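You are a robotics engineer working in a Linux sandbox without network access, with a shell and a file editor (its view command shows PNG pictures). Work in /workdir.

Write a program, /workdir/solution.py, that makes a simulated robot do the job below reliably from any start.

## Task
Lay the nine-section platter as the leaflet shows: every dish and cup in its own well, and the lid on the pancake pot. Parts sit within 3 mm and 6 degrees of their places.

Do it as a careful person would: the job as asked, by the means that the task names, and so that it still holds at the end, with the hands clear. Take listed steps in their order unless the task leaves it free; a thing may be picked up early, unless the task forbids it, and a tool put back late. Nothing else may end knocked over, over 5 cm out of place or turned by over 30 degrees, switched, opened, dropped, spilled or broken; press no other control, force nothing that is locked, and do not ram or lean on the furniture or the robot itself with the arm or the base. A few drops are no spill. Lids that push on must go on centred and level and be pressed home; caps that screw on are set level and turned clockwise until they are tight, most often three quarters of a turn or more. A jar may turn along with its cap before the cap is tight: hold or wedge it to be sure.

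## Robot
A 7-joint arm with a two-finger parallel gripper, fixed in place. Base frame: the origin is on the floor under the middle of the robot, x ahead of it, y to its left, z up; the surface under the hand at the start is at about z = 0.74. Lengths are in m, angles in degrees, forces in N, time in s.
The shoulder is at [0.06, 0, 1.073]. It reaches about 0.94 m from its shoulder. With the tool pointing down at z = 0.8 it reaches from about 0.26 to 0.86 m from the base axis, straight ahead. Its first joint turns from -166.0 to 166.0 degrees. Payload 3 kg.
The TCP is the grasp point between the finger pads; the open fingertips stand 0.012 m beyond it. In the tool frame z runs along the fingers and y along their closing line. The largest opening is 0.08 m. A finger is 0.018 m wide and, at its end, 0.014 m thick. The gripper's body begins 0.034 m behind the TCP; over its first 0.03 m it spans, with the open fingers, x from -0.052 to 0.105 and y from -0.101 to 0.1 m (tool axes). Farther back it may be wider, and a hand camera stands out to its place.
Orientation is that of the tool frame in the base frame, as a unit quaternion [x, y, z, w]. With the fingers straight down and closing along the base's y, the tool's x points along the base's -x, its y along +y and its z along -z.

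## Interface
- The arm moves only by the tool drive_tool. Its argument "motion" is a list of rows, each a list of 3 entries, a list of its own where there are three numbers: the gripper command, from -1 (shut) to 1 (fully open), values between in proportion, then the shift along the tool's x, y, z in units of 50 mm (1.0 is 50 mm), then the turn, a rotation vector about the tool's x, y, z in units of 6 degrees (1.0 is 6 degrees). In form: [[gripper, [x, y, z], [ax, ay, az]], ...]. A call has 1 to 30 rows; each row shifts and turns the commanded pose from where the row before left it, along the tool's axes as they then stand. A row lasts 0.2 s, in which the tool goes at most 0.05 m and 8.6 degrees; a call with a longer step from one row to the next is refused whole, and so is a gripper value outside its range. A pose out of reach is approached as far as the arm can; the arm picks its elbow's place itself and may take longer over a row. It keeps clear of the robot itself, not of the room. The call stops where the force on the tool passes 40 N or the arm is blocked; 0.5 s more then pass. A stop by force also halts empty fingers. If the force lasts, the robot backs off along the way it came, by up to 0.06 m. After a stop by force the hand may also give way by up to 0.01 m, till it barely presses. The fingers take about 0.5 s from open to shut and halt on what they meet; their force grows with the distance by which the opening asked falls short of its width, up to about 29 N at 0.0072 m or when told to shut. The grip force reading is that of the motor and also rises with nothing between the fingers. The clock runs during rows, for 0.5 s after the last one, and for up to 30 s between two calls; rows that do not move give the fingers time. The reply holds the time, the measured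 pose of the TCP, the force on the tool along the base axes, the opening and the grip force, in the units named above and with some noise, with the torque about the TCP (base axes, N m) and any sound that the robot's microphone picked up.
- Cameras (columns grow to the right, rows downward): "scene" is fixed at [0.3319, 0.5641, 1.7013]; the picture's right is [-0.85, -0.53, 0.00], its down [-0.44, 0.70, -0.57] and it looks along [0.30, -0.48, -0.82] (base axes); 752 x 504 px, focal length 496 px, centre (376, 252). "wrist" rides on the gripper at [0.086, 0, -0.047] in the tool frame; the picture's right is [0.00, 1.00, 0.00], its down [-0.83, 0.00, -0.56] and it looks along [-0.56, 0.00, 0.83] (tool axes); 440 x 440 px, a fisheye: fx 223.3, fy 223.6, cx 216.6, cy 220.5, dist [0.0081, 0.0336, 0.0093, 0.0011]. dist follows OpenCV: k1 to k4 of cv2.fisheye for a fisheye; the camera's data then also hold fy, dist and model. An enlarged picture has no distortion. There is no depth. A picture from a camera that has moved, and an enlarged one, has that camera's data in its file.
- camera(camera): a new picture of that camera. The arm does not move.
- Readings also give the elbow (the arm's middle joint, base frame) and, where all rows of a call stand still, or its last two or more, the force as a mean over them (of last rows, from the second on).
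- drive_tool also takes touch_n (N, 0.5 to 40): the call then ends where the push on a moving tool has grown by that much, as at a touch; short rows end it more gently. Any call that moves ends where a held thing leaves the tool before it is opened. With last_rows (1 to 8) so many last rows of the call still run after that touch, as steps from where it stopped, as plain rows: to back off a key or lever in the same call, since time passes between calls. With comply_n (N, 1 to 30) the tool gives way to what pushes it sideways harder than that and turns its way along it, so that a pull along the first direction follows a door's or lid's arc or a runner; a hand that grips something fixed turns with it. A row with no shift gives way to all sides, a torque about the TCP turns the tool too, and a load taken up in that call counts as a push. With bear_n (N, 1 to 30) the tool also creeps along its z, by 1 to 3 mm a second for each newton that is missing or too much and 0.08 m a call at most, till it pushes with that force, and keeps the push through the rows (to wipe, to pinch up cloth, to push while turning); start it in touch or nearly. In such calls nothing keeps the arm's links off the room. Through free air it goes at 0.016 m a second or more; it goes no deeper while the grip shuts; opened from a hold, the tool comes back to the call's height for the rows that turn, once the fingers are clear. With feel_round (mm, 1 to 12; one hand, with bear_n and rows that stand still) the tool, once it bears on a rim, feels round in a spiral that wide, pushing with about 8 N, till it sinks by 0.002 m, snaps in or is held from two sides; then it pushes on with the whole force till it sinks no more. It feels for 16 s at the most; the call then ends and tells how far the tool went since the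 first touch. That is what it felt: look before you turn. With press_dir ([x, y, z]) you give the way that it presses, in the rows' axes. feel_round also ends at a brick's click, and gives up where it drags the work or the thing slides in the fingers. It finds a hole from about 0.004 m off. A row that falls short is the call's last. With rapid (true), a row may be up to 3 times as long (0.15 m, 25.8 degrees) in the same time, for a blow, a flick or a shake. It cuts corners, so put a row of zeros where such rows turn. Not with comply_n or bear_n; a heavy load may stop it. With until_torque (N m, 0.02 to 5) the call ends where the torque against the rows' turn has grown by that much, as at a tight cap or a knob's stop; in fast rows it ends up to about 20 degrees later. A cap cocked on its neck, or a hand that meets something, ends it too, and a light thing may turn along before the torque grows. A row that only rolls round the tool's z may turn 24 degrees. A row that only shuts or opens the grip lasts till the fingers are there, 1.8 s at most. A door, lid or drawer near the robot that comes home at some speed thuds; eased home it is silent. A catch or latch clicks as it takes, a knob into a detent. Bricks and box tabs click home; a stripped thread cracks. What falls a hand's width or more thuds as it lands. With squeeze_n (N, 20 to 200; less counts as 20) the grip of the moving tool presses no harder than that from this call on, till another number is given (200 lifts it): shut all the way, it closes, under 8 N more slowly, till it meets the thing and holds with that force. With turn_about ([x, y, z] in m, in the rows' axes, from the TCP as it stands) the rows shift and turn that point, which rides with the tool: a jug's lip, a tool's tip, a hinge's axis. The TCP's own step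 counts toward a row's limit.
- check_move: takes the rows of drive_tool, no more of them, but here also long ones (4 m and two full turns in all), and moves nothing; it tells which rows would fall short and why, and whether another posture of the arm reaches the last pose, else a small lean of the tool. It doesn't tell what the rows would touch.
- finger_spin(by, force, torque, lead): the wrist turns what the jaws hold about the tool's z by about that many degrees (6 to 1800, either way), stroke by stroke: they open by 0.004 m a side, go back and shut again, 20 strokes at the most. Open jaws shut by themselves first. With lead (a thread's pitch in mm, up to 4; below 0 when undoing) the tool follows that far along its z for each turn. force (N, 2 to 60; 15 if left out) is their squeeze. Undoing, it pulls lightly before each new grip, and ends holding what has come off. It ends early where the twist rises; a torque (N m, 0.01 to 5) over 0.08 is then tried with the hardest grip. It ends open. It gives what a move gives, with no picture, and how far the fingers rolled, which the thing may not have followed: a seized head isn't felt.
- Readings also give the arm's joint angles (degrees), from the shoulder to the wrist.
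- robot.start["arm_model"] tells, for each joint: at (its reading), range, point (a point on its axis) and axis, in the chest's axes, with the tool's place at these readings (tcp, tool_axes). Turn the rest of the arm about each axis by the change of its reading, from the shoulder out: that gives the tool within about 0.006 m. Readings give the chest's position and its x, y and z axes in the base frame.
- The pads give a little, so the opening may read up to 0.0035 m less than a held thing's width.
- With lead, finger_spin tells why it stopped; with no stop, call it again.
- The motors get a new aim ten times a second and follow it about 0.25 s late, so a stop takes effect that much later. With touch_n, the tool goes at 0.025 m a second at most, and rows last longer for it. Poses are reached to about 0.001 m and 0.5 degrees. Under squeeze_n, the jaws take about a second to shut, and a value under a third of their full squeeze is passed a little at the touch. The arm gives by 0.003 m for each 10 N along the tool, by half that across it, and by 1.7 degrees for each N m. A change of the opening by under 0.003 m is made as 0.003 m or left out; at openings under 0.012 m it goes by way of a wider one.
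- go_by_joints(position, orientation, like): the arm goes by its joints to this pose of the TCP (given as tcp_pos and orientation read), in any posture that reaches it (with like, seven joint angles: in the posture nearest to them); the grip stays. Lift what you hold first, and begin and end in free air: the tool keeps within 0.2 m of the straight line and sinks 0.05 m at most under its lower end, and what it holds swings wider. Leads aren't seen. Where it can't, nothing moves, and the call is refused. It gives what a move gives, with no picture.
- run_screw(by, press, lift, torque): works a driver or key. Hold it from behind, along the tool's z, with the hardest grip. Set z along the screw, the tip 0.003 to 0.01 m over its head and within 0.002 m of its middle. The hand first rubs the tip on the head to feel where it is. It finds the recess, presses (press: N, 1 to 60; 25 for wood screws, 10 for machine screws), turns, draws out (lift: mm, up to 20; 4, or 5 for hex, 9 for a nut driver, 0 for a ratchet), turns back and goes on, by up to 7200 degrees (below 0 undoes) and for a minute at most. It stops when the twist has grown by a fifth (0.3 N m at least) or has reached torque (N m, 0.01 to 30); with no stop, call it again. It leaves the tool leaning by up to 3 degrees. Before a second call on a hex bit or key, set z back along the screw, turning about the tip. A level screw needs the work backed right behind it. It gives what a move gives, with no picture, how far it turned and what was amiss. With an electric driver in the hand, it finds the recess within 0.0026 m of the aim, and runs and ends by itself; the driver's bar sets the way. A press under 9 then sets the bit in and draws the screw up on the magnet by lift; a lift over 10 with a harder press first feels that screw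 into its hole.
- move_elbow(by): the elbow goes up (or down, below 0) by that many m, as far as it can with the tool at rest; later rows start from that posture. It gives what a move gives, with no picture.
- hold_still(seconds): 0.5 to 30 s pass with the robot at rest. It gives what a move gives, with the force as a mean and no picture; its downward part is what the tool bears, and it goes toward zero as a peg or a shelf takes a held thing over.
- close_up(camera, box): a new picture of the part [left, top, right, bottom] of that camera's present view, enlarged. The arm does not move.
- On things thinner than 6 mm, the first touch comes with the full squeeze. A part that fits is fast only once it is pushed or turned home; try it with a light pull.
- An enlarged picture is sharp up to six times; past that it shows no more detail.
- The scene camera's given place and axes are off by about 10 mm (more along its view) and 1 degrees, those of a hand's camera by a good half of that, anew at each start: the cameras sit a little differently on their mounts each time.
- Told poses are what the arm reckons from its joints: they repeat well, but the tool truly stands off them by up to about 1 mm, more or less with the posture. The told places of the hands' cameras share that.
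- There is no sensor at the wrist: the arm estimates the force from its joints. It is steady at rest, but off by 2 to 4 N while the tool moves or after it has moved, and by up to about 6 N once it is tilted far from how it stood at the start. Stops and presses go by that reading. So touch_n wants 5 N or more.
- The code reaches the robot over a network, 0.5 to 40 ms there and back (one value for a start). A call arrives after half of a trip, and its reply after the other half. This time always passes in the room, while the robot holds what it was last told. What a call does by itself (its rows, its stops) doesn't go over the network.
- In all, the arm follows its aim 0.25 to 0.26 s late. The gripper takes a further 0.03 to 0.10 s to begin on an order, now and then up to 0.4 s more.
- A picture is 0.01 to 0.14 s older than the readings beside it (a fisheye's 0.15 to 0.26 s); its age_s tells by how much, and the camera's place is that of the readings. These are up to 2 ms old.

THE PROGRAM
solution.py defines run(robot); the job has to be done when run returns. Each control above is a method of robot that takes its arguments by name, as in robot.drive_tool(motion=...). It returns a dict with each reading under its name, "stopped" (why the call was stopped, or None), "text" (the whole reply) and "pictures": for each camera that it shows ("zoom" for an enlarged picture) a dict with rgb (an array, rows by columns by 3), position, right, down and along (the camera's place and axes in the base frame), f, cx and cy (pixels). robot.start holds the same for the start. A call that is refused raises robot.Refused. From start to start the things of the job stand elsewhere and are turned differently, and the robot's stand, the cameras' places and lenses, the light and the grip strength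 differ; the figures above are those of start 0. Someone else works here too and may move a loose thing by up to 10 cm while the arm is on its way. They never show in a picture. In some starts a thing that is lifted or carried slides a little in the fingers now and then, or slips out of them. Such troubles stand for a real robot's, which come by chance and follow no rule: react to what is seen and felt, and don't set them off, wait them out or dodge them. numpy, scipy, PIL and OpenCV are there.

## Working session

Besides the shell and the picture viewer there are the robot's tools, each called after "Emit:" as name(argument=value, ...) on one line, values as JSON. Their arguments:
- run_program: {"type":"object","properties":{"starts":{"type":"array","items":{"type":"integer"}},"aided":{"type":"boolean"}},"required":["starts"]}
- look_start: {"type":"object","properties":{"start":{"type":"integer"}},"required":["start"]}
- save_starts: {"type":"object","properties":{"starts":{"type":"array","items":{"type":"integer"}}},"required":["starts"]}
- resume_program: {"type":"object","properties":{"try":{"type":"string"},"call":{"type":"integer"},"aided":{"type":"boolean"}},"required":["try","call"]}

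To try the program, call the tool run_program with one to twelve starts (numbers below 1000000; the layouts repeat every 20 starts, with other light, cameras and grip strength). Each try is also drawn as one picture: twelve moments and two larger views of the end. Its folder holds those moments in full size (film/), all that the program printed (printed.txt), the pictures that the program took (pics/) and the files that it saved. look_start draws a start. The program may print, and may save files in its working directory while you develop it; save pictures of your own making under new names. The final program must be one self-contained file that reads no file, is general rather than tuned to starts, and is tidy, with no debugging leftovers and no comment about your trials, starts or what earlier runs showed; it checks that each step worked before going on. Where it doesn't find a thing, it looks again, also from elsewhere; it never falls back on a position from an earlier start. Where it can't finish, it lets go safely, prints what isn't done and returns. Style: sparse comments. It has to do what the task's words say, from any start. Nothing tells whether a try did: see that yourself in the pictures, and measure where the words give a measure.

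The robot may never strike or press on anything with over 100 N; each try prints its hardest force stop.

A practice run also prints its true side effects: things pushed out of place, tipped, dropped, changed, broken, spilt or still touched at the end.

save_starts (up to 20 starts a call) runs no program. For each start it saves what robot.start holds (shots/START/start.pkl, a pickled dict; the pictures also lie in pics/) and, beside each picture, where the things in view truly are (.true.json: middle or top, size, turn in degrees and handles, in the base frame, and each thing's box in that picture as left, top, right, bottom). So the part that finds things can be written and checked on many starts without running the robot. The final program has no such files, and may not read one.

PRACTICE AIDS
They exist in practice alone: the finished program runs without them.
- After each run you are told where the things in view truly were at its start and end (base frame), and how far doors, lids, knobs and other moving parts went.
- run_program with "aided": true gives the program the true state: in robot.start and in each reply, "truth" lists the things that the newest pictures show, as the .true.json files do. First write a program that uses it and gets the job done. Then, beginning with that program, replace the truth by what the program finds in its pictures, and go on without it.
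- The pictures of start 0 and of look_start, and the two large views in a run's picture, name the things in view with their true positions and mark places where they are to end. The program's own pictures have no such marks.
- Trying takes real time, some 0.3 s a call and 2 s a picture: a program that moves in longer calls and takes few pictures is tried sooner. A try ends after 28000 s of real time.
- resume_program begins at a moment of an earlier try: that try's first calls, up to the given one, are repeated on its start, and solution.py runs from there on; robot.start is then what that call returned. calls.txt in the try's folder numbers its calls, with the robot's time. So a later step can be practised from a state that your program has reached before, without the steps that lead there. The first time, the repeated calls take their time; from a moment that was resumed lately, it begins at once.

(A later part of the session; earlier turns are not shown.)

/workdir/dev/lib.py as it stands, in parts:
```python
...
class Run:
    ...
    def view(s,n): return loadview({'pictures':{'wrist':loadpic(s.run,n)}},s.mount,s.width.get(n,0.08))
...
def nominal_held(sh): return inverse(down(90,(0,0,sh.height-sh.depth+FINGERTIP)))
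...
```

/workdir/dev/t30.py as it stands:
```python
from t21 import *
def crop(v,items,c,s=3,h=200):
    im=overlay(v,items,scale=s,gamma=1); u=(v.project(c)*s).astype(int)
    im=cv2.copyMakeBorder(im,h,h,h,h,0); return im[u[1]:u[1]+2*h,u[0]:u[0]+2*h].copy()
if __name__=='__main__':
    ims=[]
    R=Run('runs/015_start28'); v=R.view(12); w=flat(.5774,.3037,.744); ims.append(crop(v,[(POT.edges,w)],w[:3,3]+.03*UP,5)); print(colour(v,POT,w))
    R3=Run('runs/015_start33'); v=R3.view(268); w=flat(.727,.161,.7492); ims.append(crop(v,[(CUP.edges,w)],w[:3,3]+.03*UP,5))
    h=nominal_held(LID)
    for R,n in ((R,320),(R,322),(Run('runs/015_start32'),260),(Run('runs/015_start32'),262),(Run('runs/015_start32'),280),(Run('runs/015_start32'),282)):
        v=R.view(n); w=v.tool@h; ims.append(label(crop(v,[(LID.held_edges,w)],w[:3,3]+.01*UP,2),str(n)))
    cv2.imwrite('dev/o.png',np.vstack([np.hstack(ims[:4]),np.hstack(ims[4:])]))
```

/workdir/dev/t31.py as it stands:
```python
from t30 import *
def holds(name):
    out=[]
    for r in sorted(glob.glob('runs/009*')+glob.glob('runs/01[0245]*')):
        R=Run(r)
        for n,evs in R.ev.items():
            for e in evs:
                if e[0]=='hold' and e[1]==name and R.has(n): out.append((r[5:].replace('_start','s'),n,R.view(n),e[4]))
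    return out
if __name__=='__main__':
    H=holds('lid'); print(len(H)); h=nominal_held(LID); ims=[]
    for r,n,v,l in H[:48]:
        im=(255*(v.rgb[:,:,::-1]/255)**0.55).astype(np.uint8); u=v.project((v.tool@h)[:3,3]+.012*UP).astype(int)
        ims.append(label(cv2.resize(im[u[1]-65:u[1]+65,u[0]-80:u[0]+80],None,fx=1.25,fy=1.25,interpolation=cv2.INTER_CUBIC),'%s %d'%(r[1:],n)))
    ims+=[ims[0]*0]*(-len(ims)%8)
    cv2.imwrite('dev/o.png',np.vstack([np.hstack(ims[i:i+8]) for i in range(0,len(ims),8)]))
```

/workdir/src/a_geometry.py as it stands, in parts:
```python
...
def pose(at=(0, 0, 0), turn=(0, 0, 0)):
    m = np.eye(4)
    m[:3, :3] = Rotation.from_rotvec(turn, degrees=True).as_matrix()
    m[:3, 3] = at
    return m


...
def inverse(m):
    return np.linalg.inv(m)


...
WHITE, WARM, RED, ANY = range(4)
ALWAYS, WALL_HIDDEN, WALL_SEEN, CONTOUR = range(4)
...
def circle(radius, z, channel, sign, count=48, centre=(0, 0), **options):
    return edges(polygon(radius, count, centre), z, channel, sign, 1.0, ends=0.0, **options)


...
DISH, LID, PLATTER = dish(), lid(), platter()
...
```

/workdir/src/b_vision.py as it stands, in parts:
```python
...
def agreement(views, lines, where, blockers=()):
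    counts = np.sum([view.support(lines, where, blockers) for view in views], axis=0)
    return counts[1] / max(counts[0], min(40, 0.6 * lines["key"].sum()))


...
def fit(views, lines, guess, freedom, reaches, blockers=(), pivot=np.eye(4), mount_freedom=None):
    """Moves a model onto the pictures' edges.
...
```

View /workdir/dev/o.png

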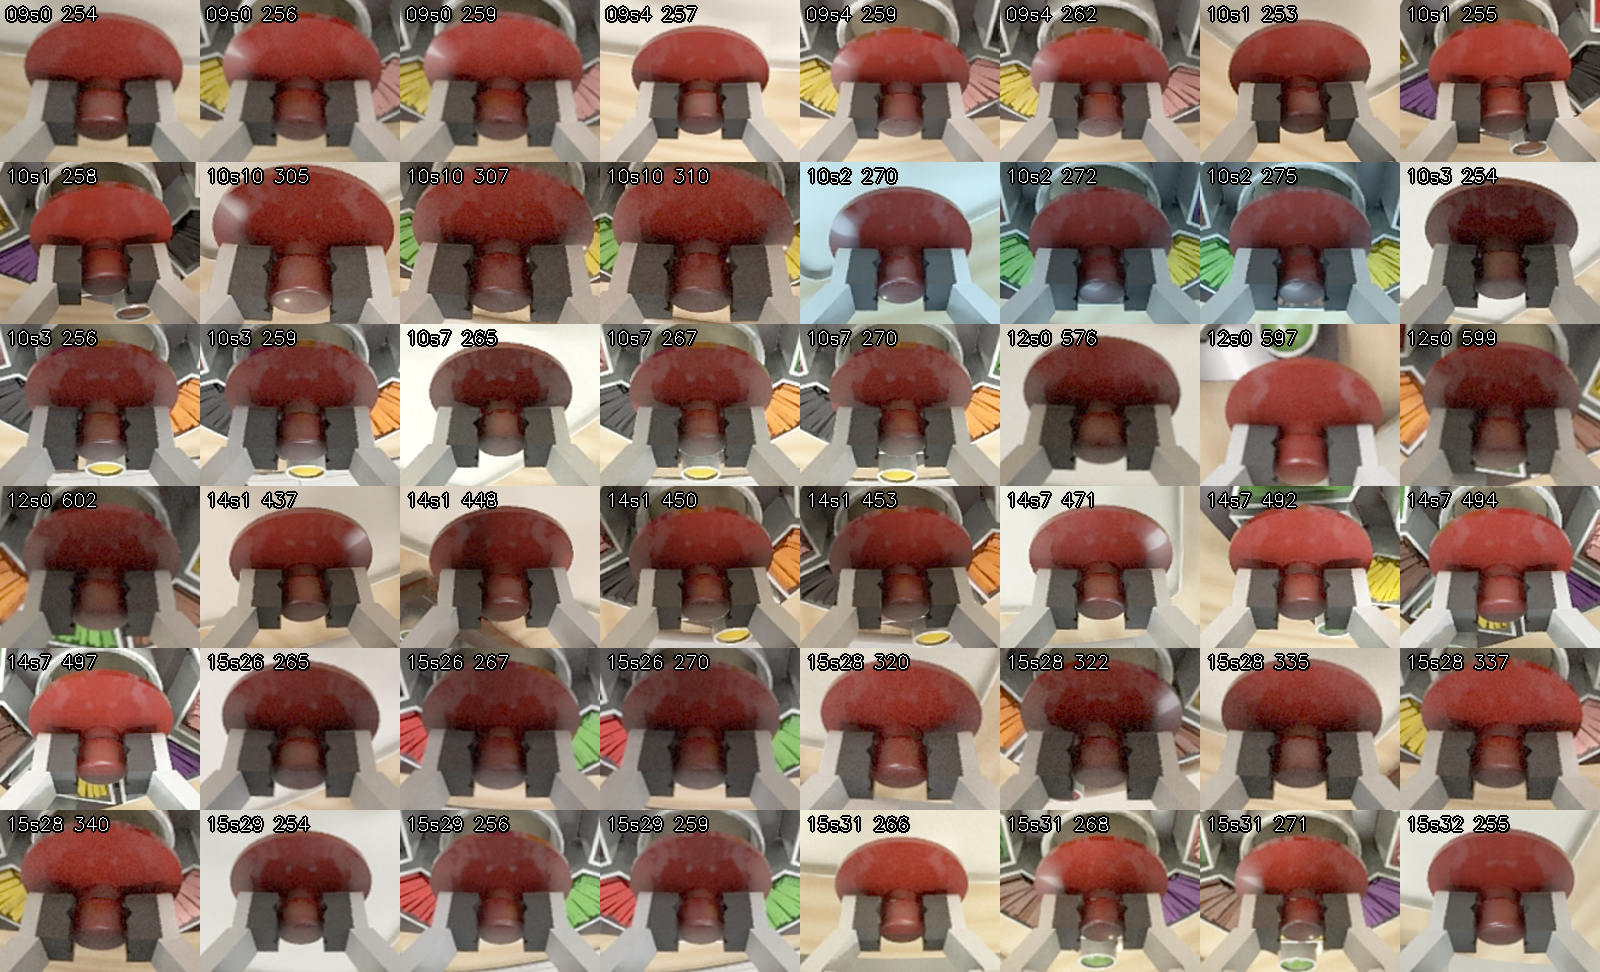

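```bash
cd /workdir; cat > dev/t32.py <<'EOF'
from t31 import *
def half(l): return l[l['at'][:,1]<0]
M={'A':[LID.held_edges],
 'B':[half(circle(0.0288,0.0100,ANY,0,64)),circle(0.029,0.0071,ANY,0,64,when=WALL_SEEN),circle(0.0084,0.0307,ANY,0,32,when=WALL_HIDDEN)],
 'C':[half(circle(0.0288,0.0100,ANY,0,64)),circle(0.0084,0.0307,ANY,0,32,when=WALL_HIDDEN)],
 'D':[half(circle(0.0288,0.0100,ANY,0,64)),circle(0.029,0.0071,ANY,0,64,when=WALL_SEEN),circle(0.0084,0.0307,ANY,0,64,when=WALL_HIDDEN)],
}
def mh(view,lines,held0,pen=(0.06,5)):
    def trial(x,z,pitch):
        guess = pose((x, 0, z), (0, pitch, 0)) @ held0
        where = fit([view], lines, view.tool @ guess, (0.003, 0.0005, 0.003, 0.4, 4 if pitch else 0.05, 0.5),(3, 2, 2), (), inverse(guess))
        held = inverse(view.tool) @ where
        return agreement([view], lines, where) - pen[0] * bool(pitch) - pen[1] * np.linalg.norm(held[:3, 3] - held0[:3, 3]), held
    s0,h0=trial(0,0,0)
    res=[trial(*a) for a in itertools.product(np.arange(-2,3)*0.003,np.arange(-1,3)*0.003,(0,-8,8))]
    far=[s for s,h in res if np.linalg.norm((h-h0)[:3,3])>0.0015]
    return s0,h0,max(far)
H=[x for x in holds('lid') if not (x[0]=='015s32' and x[1] in (280,282,262))]
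def one(k):
    cv2.setNumThreads(1)
    lines=np.concatenate(M[k]); lines['key']=True; rows=[]
    for r,n,v,l in H:
        s0,h0,far=mh(v,lines,nominal_held(LID)); rows.append((s0,s0-far,*(h0-nominal_held(LID))[[0,2],3]*1000))
    a=np.array(rows)
    return '%s score %s margin %s x %.2f+-%.2f z %.2f+-%.2f worst %s'%(k,np.percentile(a[:,0],[0,5,25,50]),np.percentile(a[:,1],[0,5,25,50]),a[:,2].mean(),a[:,2].std(),a[:,3].mean(),a[:,3].std(),[H[i][:2] for i in np.argsort(a[:,1])[:4]])
if __name__=='__main__':
  import multiprocessing
  with multiprocessing.Pool(2) as pool:
    for o in pool.imap(one,M): print(o,flush=True)
EOF
OMP_NUM_THREADS=1 python3 dev/t32.py
```

```text
A score [0.42 0.44 0.62 0.68] margin [-0.26 -0.19  0.06  0.11] x 0.52+-0.96 z -0.55+-0.89 worst [('010s2', 275), ('009s4', 262), ('010s2', 270), ('010s2', 272)]
B score [0.35 0.46 0.79 0.83] margin [-0.47 -0.32  0.12  0.17] x 0.63+-0.85 z -0.67+-0.88 worst [('010s2', 275), ('009s4', 259), ('009s4', 262), ('010s2', 270)]
C score [0.6  0.65 0.73 0.81] margin [-0.31 -0.18  0.    0.08] x 0.90+-0.97 z -0.82+-0.89 worst [('009s4', 257), ('009s4', 262), ('015s33', 256), ('009s4', 259)]
D score [0.42 0.48 0.78 0.83] margin [-0.42 -0.31  0.13  0.19] x 0.58+-0.87 z -0.63+-0.88 worst [('009s4', 262), ('009s4', 259), ('010s2', 270), ('010s2', 275)]
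```

```bash
cd /workdir && ls && wc -l src/* && cat mk.sh && cat src/a_geometry* src/b_vision*
```

```text
dev
mk.sh
pics
runs
shots
solution.py
src
src_v1
src_v2
start0
tools_mont.py
  267 src/a_geometry.py
  270 src/b_vision.py
  178 src/c_arm.py
  229 src/d_scene.py
  516 src/e_job.py
 1460 total
#!/bin/bash
cd /workdir
if [ "$1" = final ]; then cat src/[a-y]_*.py > solution.py; else cat src/[a-y]_*.py dev/hook.py > solution.py; fi
if [ "$1" = drop ]; then echo "_DROP = lambda p: ${2:-1}; _CAP = ${3:-1100}" >> solution.py; fi
python3 -c "import ast;ast.parse(open('solution.py').read())" && wc solution.py
"""Lays the nine-section platter: eight dishes, four cups, the pancake pot and its lid."""
import contextlib
import functools
import itertools
from collections import namedtuple

import cv2
import numpy as np
from scipy.ndimage import gaussian_filter1d
from scipy.spatial.transform import Rotation

TABLE = 0.74
TRAY_FLOOR = TABLE + 0.004
WELL_FLOOR, LID_SEAT = 0.010, 0.033
DISH_RING, CUP_RING = 0.0747, 0.1402
CAMERA_OFFSET = 0.086
UP = np.array([0.0, 0.0, 1.0])


# Poses are 4 x 4 matrices; angles are in degrees.

def pose(at=(0, 0, 0), turn=(0, 0, 0)):
    m = np.eye(4)
    m[:3, :3] = Rotation.from_rotvec(turn, degrees=True).as_matrix()
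    m[:3, 3] = at
    return m


def flat(x, y, z, yaw=0.0):
    return pose((x, y, z), (0, 0, yaw))


def inverse(m):
    return np.linalg.inv(m)


def apply(m, points):
    return np.asarray(points) @ m[:3, :3].T + m[:3, 3]


def turn_of(m):
    return Rotation.from_matrix(m[:3, :3]).as_rotvec(degrees=True)


def yaw_of(m):
    return np.degrees(np.arctan2(m[1, 0], m[0, 0]))


def tilt_of(m):
    return np.degrees(np.arccos(np.clip(m[2, 2], -1, 1)))


def shifted(m, by):
    return pose(by) @ m


def at_height(m, z):
    return shifted(m, (0, 0, z - m[2, 3]))


def levelled(m, z=None):
    return flat(m[0, 3], m[1, 3], m[2, 3] if z is None else z, yaw_of(m))


def apart(a, b):
    return np.linalg.norm(a[:2, 3] - b[:2, 3])


def wrap(angle, period=360.0):
    return (angle + period / 2) % period - period / 2


def heading(angle):
    return np.array([np.cos(np.radians(angle)), np.sin(np.radians(angle)), 0.0])


def leaning(tilt, toward):
    return pose(turn=tilt * heading(toward + 90))


def polygon(apothem, sides, centre=(0, 0)):
    angles = (np.arange(sides) + 0.5) * 2 * np.pi / sides
    return np.c_[np.cos(angles), np.sin(angles)] * apothem / np.cos(np.pi / sides) + centre


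def rectangle(x, y):
    return np.array([(x, y), (-x, y), (-x, -y), (x, -y)])


def trapezoid(half_depth, half_width):
    flare = half_depth * np.tan(np.pi / 8)
    return np.array([(half_depth, -half_width - flare), (half_depth, half_width + flare),
                     (-half_depth, half_width - flare), (-half_depth, flare - half_width)])


class Prism:
    """A convex outline drawn up from one height to another."""

    def __init__(self, outline, low, high):
        sides = np.roll(outline, -1, 0) - outline
        out = np.c_[sides[:, 1], -sides[:, 0]] / np.linalg.norm(sides, axis=1)[:, None]
        self.outline = outline
        self.normals = np.vstack([np.c_[out, np.zeros(len(out))], UP, -UP])
        self.offsets = np.r_[(out * outline).sum(1), high, -low]
        self.corners = np.vstack([np.c_[outline, np.full(len(outline), z)] for z in (low, high)])

    def distance(self, where, points):
        return (apply(inverse(where), points) @ self.normals.T - self.offsets).max(-1)

    def hides(self, where, eye, points, margin):
        local = inverse(where)
        eye = apply(local, eye)
        slope = (apply(local, points) - eye) @ self.normals.T
        with np.errstate(divide="ignore", invalid="ignore"):
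            t = (self.offsets + margin - self.normals @ eye) / slope
        return np.where(slope < 0, t, 0).max(1).clip(0) < np.where(slope >= 0, t, 1).min(1).clip(None, 1)


def gap(first, second):
    """The room between two placed prisms."""
    return max((apply(inverse(here) @ there, other.corners) @ body.normals.T - body.offsets).min(0).max()
               for (body, here), (other, there) in ((first, second), (second, first)))


# An edge is sought in one colour channel, as a rise (+1) or a fall (-1) going outward; 0 is any change.
# It lies between two faces, cap and wall. CONTOUR edges show where just one of them fronts the camera.
WHITE, WARM, RED, ANY = range(4)
ALWAYS, WALL_HIDDEN, WALL_SEEN, CONTOUR = range(4)
DIRECTIONS = ("along", "out", "wall", "cap")
EDGE = np.dtype([*[(name, float, 3) for name in ("at", *DIRECTIONS)],
                 ("channel", int), ("sign", int), ("when", int), ("key", bool)])


def edges(outline, z, channel, sign, spacing, when=ALWAYS, hollow=False, key=False, ends=0.002):
    parts = []
    for a, b in zip(outline, np.roll(outline, -1, 0)):
        length = np.linalg.norm(b - a)
        count = max(1, round((length - 2 * ends) / spacing))
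        steps = ends + (np.arange(count) + 0.5) / count * (length - 2 * ends)
        part = np.zeros(count, EDGE)
        part["along"] = np.r_[b - a, 0] / length
        part["at"] = np.r_[a, z] + steps[:, None] * part["along"]
        part["out"] = np.cross(part["along"], UP)
        part["wall"], part["cap"] = -part["out"] if hollow else part["out"], UP
        part["channel"], part["sign"], part["when"], part["key"] = channel, sign, when, key
        parts.append(part)
    return np.concatenate(parts)


def circle(radius, z, channel, sign, count=48, centre=(0, 0), **options):
    return edges(polygon(radius, count, centre), z, channel, sign, 1.0, ends=0.0, **options)


def upright(at, out, low, high, wall=None):
    heights = np.arange(low, high, 0.002)
    line = np.zeros(len(heights), EDGE)
    line["at"], line["along"], line["out"], line["cap"] = np.r_[at[:2], 0] + heights[:, None] * UP, UP, out, UP
    if wall is not None:
        line["wall"], line["when"] = wall, WALL_SEEN
    return line


def contour(outline, low, high, channel=ANY):
    """The edges by which a prism stands out against its background, whichever way it lies, and its foot's edge."""
    walls = Prism(outline, low, high).normals[:-2]
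    top, foot, crease = (edges(outline, z, channel, 0, 0.0025, when, ends=0.0)
                         for z, when in ((high, CONTOUR), (low, CONTOUR), (low, WALL_SEEN)))
    foot["cap"] = crease["cap"] = -UP
    sides = []
    for corner, wall, other in zip(outline, walls, np.roll(walls, 1, 0)):
        side = upright(corner, wall + other, low + 0.002, high - 0.001, wall)
        side["cap"], side["channel"], side["when"] = other, channel, CONTOUR
        sides.append(side)
    return [top, foot, *sides, crease]


def placed(lines, where):
    lines = lines.copy()
    lines["at"] = apply(where, lines["at"])
    for direction in DIRECTIONS:
        lines[direction] = lines[direction] @ where[:3, :3].T
    return lines


def patch(outline, z, scales=(0.25, 0.45, 0.65)):
    points = edges(outline, z, WHITE, 0, 0.006, ends=0.0)["at"]
    return np.vstack([points * (s, s, 1) for s in scales])


class Shape:
    """A thing's model, with the origin in the middle of its foot."""

    def __init__(self, outline, height, period, standing, held=(), askew=(), width=0.0, depth=0.0, filling=None):
        self.body = Prism(outline, 0.0, height)
        self.radius = np.linalg.norm(outline, axis=1).max()
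        self.height, self.period = height, period
        self.edges = np.concatenate(standing)
        self.rim = self.edges[self.edges["key"]]
        self.held_edges, self.askew_edges = np.concatenate(held or standing), np.concatenate(askew or standing)
        self.held_edges["key"] = self.askew_edges["key"] = True
        self.top = pose(height * UP)
        self.middle = pose(self.askew_edges["at"][:, 2].min() / 2 * UP + self.rim["at"][:, 2].max() / 2 * UP)
        self.width, self.depth, self.filling = width, depth, filling

    def settled(self, where, floor):
        """The nearest pose in which it lies on one of its faces."""
        normals = self.body.normals @ where[:3, :3].T
        lowest = normals[normals[:, 2].argmin()]
        turn = np.cross(UP, lowest) / np.sinc(np.arccos(min(1.0, -lowest[2])) / np.pi)
        mouth = (where @ self.top)[:3, 3]
        where = pose(mouth, np.degrees(turn)) @ shifted(where, -mouth)
        return shifted(where, (floor - apply(where, self.body.corners)[:, 2].min()) * UP)


def dish():
    outside, inside = trapezoid(0.02755, 0.0281), trapezoid(0.02505, 0.0255)
    mouth = edges(inside, 0.0304, WHITE, 1, 0.0025, key=True)
    corners = [upright((x, y), (np.sign(x), 0, 0), 0.005, 0.029, heading(112.5 * np.sign(y))) for x, y in outside]
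    return Shape(outside, 0.030, 360, [mouth, edges(outside, 0.030, WHITE, -1, 0.0025)],
                 [mouth, edges(outside, 0.030, WHITE, 0, 0.0025, WALL_HIDDEN),
                  edges(outside, 0.0027, WHITE, 0, 0.0025, WALL_SEEN), *corners],
                 [*contour(outside, 0.0015, 0.030), mouth], 0.055, 0.0145, patch(inside, 0.027))


def vessel(outer, inner, height, level, depth):
    mouth = circle(inner, height - 0.0003, WHITE, 1, key=True)
    tangents = [heading(-90 + side * np.degrees(np.arccos(outer / CAMERA_OFFSET))) for side in (-1, 1)]
    flanks = [upright(outer * out, out, 0.004, height - 0.003) for out in tangents]
    return Shape(polygon(outer, 16), height, 0, [mouth, circle(outer, height - 0.0005, WHITE, -1)],
                 [mouth, circle(outer - 0.0003, height + 0.0001, WHITE, 0, when=WALL_HIDDEN),
                  circle(outer, 0.0022, WHITE, 0, when=WALL_SEEN), *flanks],
                 [*contour(polygon(outer - 0.0002, 48), 0.001, height - 0.0005), mouth],
                 2 * outer, depth, patch(polygon(inner, 16), level))


def lid():
    upper = circle(0.029, 0.0105, RED, -1, 64, when=WALL_HIDDEN, key=True)
    lower = circle(0.029, 0.0071, RED, -1, 64, when=WALL_SEEN, key=True)
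    brim = circle(0.0288, 0.0100, RED, -1, 64)
    shape = Shape(polygon(0.029, 16), 0.031, 0, [upper, lower],
                  [brim[brim["at"][:, 1] < 0], circle(0.029, 0.0071, WHITE, 0, 64, when=WALL_SEEN),
                   circle(0.0084, 0.0307, RED, -1, 32, when=WALL_HIDDEN)],
                  [*contour(polygon(0.029, 64), 0.0071, 0.0105, RED)[:-1], circle(0.0084, 0.0307, ANY, 0, 32)],
                  0.0175, 0.014, patch(polygon(0.029, 16), 0.012, (0.55, 0.7, 0.85)))
    shape.body.corners = np.vstack([circle(radius, z, RED, 0, 16)["at"]
                                    for radius, z in ((0.025, 0.0), (0.029, 0.009), (0.0087, 0.031))])
    return shape


def platter():
    seen = dict(when=WALL_HIDDEN, key=True)
    return Shape(rectangle(0.128, 0.128), 0.023, 90, [
        edges(rectangle(0.128, 0.128), 0.0225, WARM, 1, 0.005, ends=0.004, **seen),
        edges(polygon(0.1040, 8), 0.0225, WARM, -1, 0.005, hollow=True, ends=0.005, **seen),
        edges(polygon(0.0457, 8), 0.0167, WARM, 1, 0.005, ends=0.004, **seen),
        circle(0.0303, 0.0167, WARM, -1, 32, hollow=True, **seen),
        *[circle(0.0182, 0.0225, WARM, -1, 24, CUP_RING * heading(a)[:2], hollow=True, **seen)
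          for a in (45, 135, 225, 315)]])


DISH, LID, PLATTER = dish(), lid(), platter()
CUP = vessel(0.0170, 0.0147, 0.034, 0.031, 0.018)
POT = vessel(0.0290, 0.0257, 0.040, 0.032, 0.013)
TRAY = Shape(rectangle(0.155, 0.125), 0.014, 180,
             [edges(rectangle(0.155, 0.125), 0.013, WARM, 1, 0.006, key=True, ends=0.025)])
TRAY_RIMS = [Prism(rectangle(*size) + side * np.array(middle), 0.0, 0.013) for side in (-1, 1)
             for size, middle in (((0.002, 0.125), (0.153, 0)), ((0.155, 0.002), (0, 0.123)))]


HAND = Prism(rectangle(0.033, 0.102), -0.12, -0.033)
FINGER = Prism(rectangle(0.010, 0.015), -0.034, 0.012)


class View:
    """A wrist picture, with the hand's pose and opening as they were read beside it."""

    def __init__(self, picture, tool, opening, mount):
        self.lens, self.tool, self.mount = picture, tool, mount
        self.told = np.eye(4)
        axes = np.c_[picture["right"], picture["down"], picture["along"]]
        self.told[:3, :3], self.told[:3, 3] = Rotation.from_matrix(axes).as_matrix(), picture["position"]
        self.rgb = picture["rgb"].astype(np.float32)
        r, g, b = cv2.split(self.rgb)
        self.channels = cv2.merge([self.rgb.min(2), r - b, r - 1.3 * g, self.rgb.mean(2)])
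        self.hand = [(HAND, tool)] + [(FINGER, tool @ pose((0, s * (opening / 2 + 0.016), 0))) for s in (-1, 1)]

    @property
    def camera(self):
        return self.told @ self.mount

    def project(self, points, camera=None):
        local = apply(inverse(self.camera if camera is None else camera), points)
        radius = np.hypot(local[..., 0], local[..., 1]) + 1e-12
        angle = np.arctan2(radius, local[..., 2])
        lens = self.lens
        if "dist" in lens:
            scale = angle * np.polyval([*lens["dist"][::-1], 1.0], angle ** 2) / radius
        else:
            scale = 1 / np.maximum(local[..., 2], 1e-6)
        return local[..., :2] * scale[..., None] * (lens["f"], lens.get("fy", lens["f"])) \
            + (lens["cx"] - 0.5, lens["cy"] - 0.5)

    def inside(self, pixels):
        height, width = self.rgb.shape[:2]
        off = np.abs(pixels - (width / 2, height / 2))
        inside = (off < (width / 2 - 5, height / 2 - 5)).all(-1)
        return inside & (np.linalg.norm(off, axis=-1) < 0.53 * width) if "dist" in self.lens else inside

    def sees(self, points, blockers=()):
        seen = self.inside(self.project(points))
        eye = self.camera[:3, 3]
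        for body, where in self.hand:
            seen &= ~body.hides(where, eye, points, 0.0)
        for body, where in blockers:
            below = points[:, 2] < apply(where, body.corners)[:, 2].max() - 0.0015
            seen &= ~(below & body.hides(where, eye, points, 0.002))
        return seen

    def squareness(self, shape, where):
        """The cosine of the angle at which the shape's top is seen."""
        sight = (self.camera - where @ shape.top)[:3, 3]
        return sight @ where[:3, 2] / np.linalg.norm(sight)

    def shows(self, shape, where, blockers):
        return self.squareness(shape, where) > 0.4 and self.sees(apply(where, shape.rim["at"]), blockers).mean() > 0.6

    def sample(self, image, pixels):
        pixels = np.clip(pixels, -10, 2000).astype(np.float32)
        return cv2.remap(image, pixels[..., 0], pixels[..., 1], cv2.INTER_LINEAR, borderMode=cv2.BORDER_REPLICATE)

    def visible_edges(self, lines, where, blockers):
        sight = apply(inverse(where), self.camera[:3, 3]) - lines["at"]
        wall, cap = ((lines[face] * sight).sum(1) / np.linalg.norm(sight, axis=1) for face in ("wall", "cap"))
        shown = (cap > 0.2) & ((lines["when"] == ALWAYS) | ((lines["when"] == WALL_SEEN) == (wall > 0)))
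        lines = lines[np.where(lines["when"] == CONTOUR, wall * cap < 0, shown)]
        return lines[self.sees(apply(where, lines["at"]), blockers)]

    def trace(self, lines, where, reach):
        """Looks across each model edge for the picture's edge: its pixel, normal, offset and weight."""
        pixels = self.project(apply(where, lines["at"]))
        along = self.project(apply(where, lines["at"] + 1e-4 * lines["along"])) - pixels
        along /= np.linalg.norm(along, axis=1)[:, None] + 1e-12
        normal = along[:, ::-1] * (-1, 1)
        outward = self.project(apply(where, lines["at"] + 1e-4 * lines["out"])) - pixels
        normal *= np.where((normal * outward).sum(1) < 0, -1, 1)[:, None]
        steps = np.arange(-reach - 2.5, reach + 2.6, 0.5)
        across = pixels[:, None] + normal[:, None] * steps[:, None]
        profile = sum(self.sample(self.channels, across + k * along[:, None]) for k in (-1.5, 0, 1.5)) / 3
        rows = np.arange(len(lines))
        slope = 2 * gaussian_filter1d(profile, 1.4, axis=1, order=1)
        slope[..., ANY] = np.hypot(slope[..., WHITE], slope[..., WARM])
        slope = slope[rows, :, lines["channel"]]
        slope = np.where(lines["sign"][:, None] == 0, np.abs(slope), slope * lines["sign"][:, None])
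        peaks = (slope[:, 1:-1] >= slope[:, :-2]) & (slope[:, 1:-1] > slope[:, 2:]) & (np.abs(steps[1:-1]) <= reach)
        merit = np.where(peaks, slope[:, 1:-1] * np.exp(-0.5 * (steps[1:-1] / reach) ** 2), 0)
        best = merit.argmax(1) + 1
        before, peak, after = (slope[rows, best + k] for k in (-1, 0, 1))
        offset = steps[best] + np.clip(0.25 * (before - after) / np.minimum(before - 2 * peak + after, -1e-6), -.5, .5)
        contrast = np.where(merit.max(1) > 0, peak, 0) / (profile[rows, best, 3] + 40)
        weight = np.where(contrast > 0.012, contrast ** 2 / (contrast ** 2 + 0.04 ** 2), 0)
        return pixels + normal * offset[:, None], normal, offset, weight

    def support(self, lines, where, blockers=()):
        """How many of the model's key edge points are in sight, and how many of them lie on an edge."""
        lines = self.visible_edges(lines[lines["key"]], where, blockers)
        if not len(lines):
            return 0, 0.0
        _, _, offset, weight = self.trace(lines, where, 2.5)
        return len(lines), float((np.minimum(1.0, 2 * weight) * np.exp(-(offset / 1.2) ** 4)).sum())


def agreement(views, lines, where, blockers=()):
    counts = np.sum([view.support(lines, where, blockers) for view in views], axis=0)
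    return counts[1] / max(counts[0], min(40, 0.6 * lines["key"].sum()))


def evidence(views, lines, where, blockers):
    in_sight, on_edge = np.sum([view.support(lines, where, blockers) for view in views], axis=0)
    return on_edge - 0.5 * in_sight


def distinctness(views, lines, where, blockers):
    """By how many times its spread by chance the model agrees better with the pictures here than close by."""
    in_sight = sum(view.support(lines, where, blockers)[0] for view in views)
    beside = [agreement(views, lines, shifted(where, 0.007 * heading(60 * k) + 0.005 * (-1) ** k * UP), blockers)
              for k in range(6)]
    return (agreement(views, lines, where, blockers) - np.mean(beside)) * np.sqrt(in_sight)


def fit(views, lines, guess, freedom, reaches, blockers=(), pivot=np.eye(4), mount_freedom=None):
    """Moves a model onto the pictures' edges.

    freedom holds the expected shifts and turns along the axes of guess @ pivot. With mount_freedom
    the camera's mount is fitted too, and changed in place.
    """
    spread = np.r_[freedom, [] if mount_freedom is None else mount_freedom]
    x = np.zeros(len(spread))
    mount = views[0].mount.copy()

    def model(x):
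        x = x * spread
        where = guess @ pivot @ pose(x[:3], x[3:6]) @ inverse(pivot)
        return where, mount @ pose(x[6:9], x[9:]) if len(x) > 6 else mount

    for reach in reaches:
        where = model(x)[0]
        found = []
        for view in views:
            seen = view.visible_edges(lines, where, blockers)
            if len(seen):
                found.append((view, seen["at"], *view.trace(seen, where, reach)))
        if not found:
            break

        def misfit(x):
            where, mount = model(x)
            return np.concatenate([((view.project(apply(where, at), view.told @ mount) - pixel) * normal).sum(1)
                                   for view, at, pixel, normal, _, _ in found])

        error = misfit(x)
        weight = np.concatenate([f[-1] for f in found])
        slopes = np.stack([(misfit(x + 1e-3 * e) - error) / 1e-3 for e in np.eye(len(x))], 1)
        step = np.zeros(len(x))
        for scale in (1.0, 0.6, 0.35, 0.25, 0.25, 0.25):
            w = weight / (1 + ((error + slopes @ step) / (scale * reach)) ** 2)
            step = -np.linalg.solve(slopes.T @ (slopes * w[:, None]) + np.eye(len(x)), slopes.T @ (w * error) + x)
        x = x + step
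        if mount_freedom is not None:
            views[0].mount[:] = model(x)[1]
    return model(x)[0]


def ground_map(centre, steps, z):
    return np.stack(np.broadcast_arrays(centre[0] + steps[None], centre[1] + steps[:, None], z), -1)


def candidates(view, shape, lines, foot_z, centre, radius, count):
    """The best places for a level shape within radius of centre, from a map of the picture seen from above."""
    top = lines["at"][:, 2].max()
    cell = 0.003 if shape.radius > 0.1 else 0.0015
    half = int(shape.radius / cell) + 2
    steps = np.arange(-int(radius / cell) - half, int(radius / cell) + half + 1) * cell
    ground = ground_map(centre, steps, foot_z + top)
    pixels = view.project(ground)
    image = cv2.GaussianBlur(view.sample(view.channels, pixels), (0, 0), 0.9)
    gx, gy = (cv2.Sobel(image[..., lines["channel"][0]], cv2.CV_32F, *d, scale=1 / 8) for d in ((1, 0), (0, 1)))
    scale = view.inside(pixels) / (np.hypot(gx, gy) + 0.025 * (image[..., 3] + 40))
    gx, gy = (gx * scale).astype(np.float32), (gy * scale).astype(np.float32)
    best, best_yaw = np.full(gx.shape, -1.0), np.zeros(gx.shape)
    for yaw in np.arange(0, shape.period or 1, 1.5 if shape.radius > 0.1 else 5.0):
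        turn = flat(0, 0, 0, yaw)
        columns, rows = np.round(apply(turn, lines["at"])[:, :2] / cell + half).astype(int).T
        kernel = np.zeros((2 * half + 1, 2 * half + 1, 2), np.float32)
        np.add.at(kernel, (rows, columns), apply(turn, lines["out"])[:, :2] * lines["sign"][:, None] / len(lines))
        score = cv2.filter2D(gx, -1, kernel[..., 0].copy()) + cv2.filter2D(gy, -1, kernel[..., 1].copy())
        best_yaw[score > best] = yaw
        best = np.maximum(best, score)
    best[np.hypot(steps[None], steps[:, None]) > radius] = -1
    places = []
    for _ in range(count):
        row, column = np.unravel_index(best.argmax(), best.shape)
        if best[row, column] < 0.2:
            break
        places.append(flat(*ground[row, column, :2], foot_z, best_yaw[row, column]))
        best[np.hypot(steps[None] - steps[column], steps[:, None] - steps[row]) < 0.4 * shape.radius] = -1
    return places


def edge_maps(view, channel):
    """For twelve directions: how much more of such an edge lies near each pixel than in its wider surroundings."""
    smooth = cv2.GaussianBlur(view.channels, (0, 0), 0.8)
    gx, gy = (cv2.Sobel(smooth, cv2.CV_32F, *d, scale=1 / 8) for d in ((1, 0), (0, 1)))
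    slope = (gx + 1j * gy)[..., [WHITE, WARM] if channel == ANY else [channel]] / (smooth[..., 3:] + 40)
    squared = (slope ** 2).sum(-1)
    strength = np.abs(squared) / (np.abs(squared) + 0.02 ** 2)
    for angle in np.arange(12) * np.pi / 6:
        near = cv2.GaussianBlur(np.float32(strength * np.exp(6 * np.cos(np.angle(squared) - angle) - 6)), (0, 0), 1.0)
        near = cv2.GaussianBlur(cv2.dilate(near, np.ones((5, 5), np.uint8)), (0, 0), 1.5)
        yield near - cv2.GaussianBlur(near, (0, 0), 15)


def rough_fits(views, lines, attitudes, spots):
    """How well the model meets the pictures' edges, for each attitude at each spot."""
    scores = np.zeros((len(attitudes), len(spots)))
    for view in views:
        maps = np.stack(list(edge_maps(view, lines["channel"][0])))
        seen = view.sees(spots)
        pixels = view.project(spots[seen] + np.vstack([np.zeros(3), 1e-3 * np.eye(3)])[:, None]) @ (1, 1j)
        middles, slopes = pixels[0] + 0.5 + 0.5j, (pixels[1:] - pixels[0]).T / 1e-3
        sight = view.camera[:3, 3] - spots[seen]
        for score, attitude in zip(scores, attitudes):
            turned = placed(lines, attitude)
            wall, cap = (sight @ turned[face].T > 0 for face in ("wall", "cap"))
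            spot, line = np.nonzero(cap != (wall & (lines["when"] == CONTOUR)))
            at = middles[spot] + (slopes @ turned["at"].T)[spot, line]
            along = (slopes @ turned["along"].T)[spot, line]
            found = maps[np.round(np.angle(along) * 12 / np.pi + 6).astype(int) % 12,
                         at.imag.astype(int).clip(0, maps.shape[1] - 1), at.real.astype(int).clip(0, maps.shape[2] - 1)]
            total, length = (np.bincount(spot, w * np.abs(along), len(sight)) for w in (found, 1))
            score[seen] += total / (length + 1e-9)
    return scores / len(views)


def sweep(views, shape, spots):
    """For each of the three best spots for a shape's middle, its likeliest poses, leaning, lying or overturned."""
    attitudes = [flat(0, 0, 0, yaw) @ leaning(tilt, toward) @ inverse(shape.middle)
                 for tilt, step in ((0, 360), (22, 60), (45, 30), (68, 24), (90, 20))
                 for toward in range(0, 360, step) for yaw in range(0, shape.period or 1, 20)]
    scores = rough_fits(views, shape.askew_edges[::5], attitudes[::19 if shape.period else 1], spots)
    spots = spots[np.argsort(-scores.max(0))[:300]]
    scores = rough_fits(views, shape.askew_edges[::3], attitudes, spots)
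    flip = shape.middle @ pose(turn=(180, 0, 0)) @ inverse(shape.middle)
    for _ in range(3):
        near = np.linalg.norm(spots - spots[scores.max(0).argmax()], axis=1) < 0.015
        yield [pose(spots[near][scores[best, near].argmax()]) @ attitudes[best] @ side for side in (np.eye(4), flip)
               for best in np.argsort(-scores[:, near].max(1))[:10 if shape.period else 3]]
        scores[:, near] = -1


def colour(view, shape, where, blockers=()):
    """The filling's colour as a share of the white rim's; the lid has none and goes by its own green."""
    medians = []
    for points in (shape.filling, shape.rim["at"] + 0.0012 * shape.rim["out"]):
        points = apply(where, points)
        points = points[view.sees(points, blockers)]
        if len(points) < 8:
            return None
        medians.append(np.median(view.sample(view.rgb, view.project(points)[None])[0], axis=0))
    if shape is LID:
        return medians[0] / (1 + medians[0][1])
    return medians[0] / medians[1].clip(1) if medians[1].mean() > 0.4 * np.percentile(view.rgb, 90) else None


def unlikeness(first, second):
    """How far two colours differ, with little weight on brightness."""
    change = np.log(np.add(first, 0.3) / np.add(second, 0.3))
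    return np.linalg.norm(change - 0.65 * change.mean())
```

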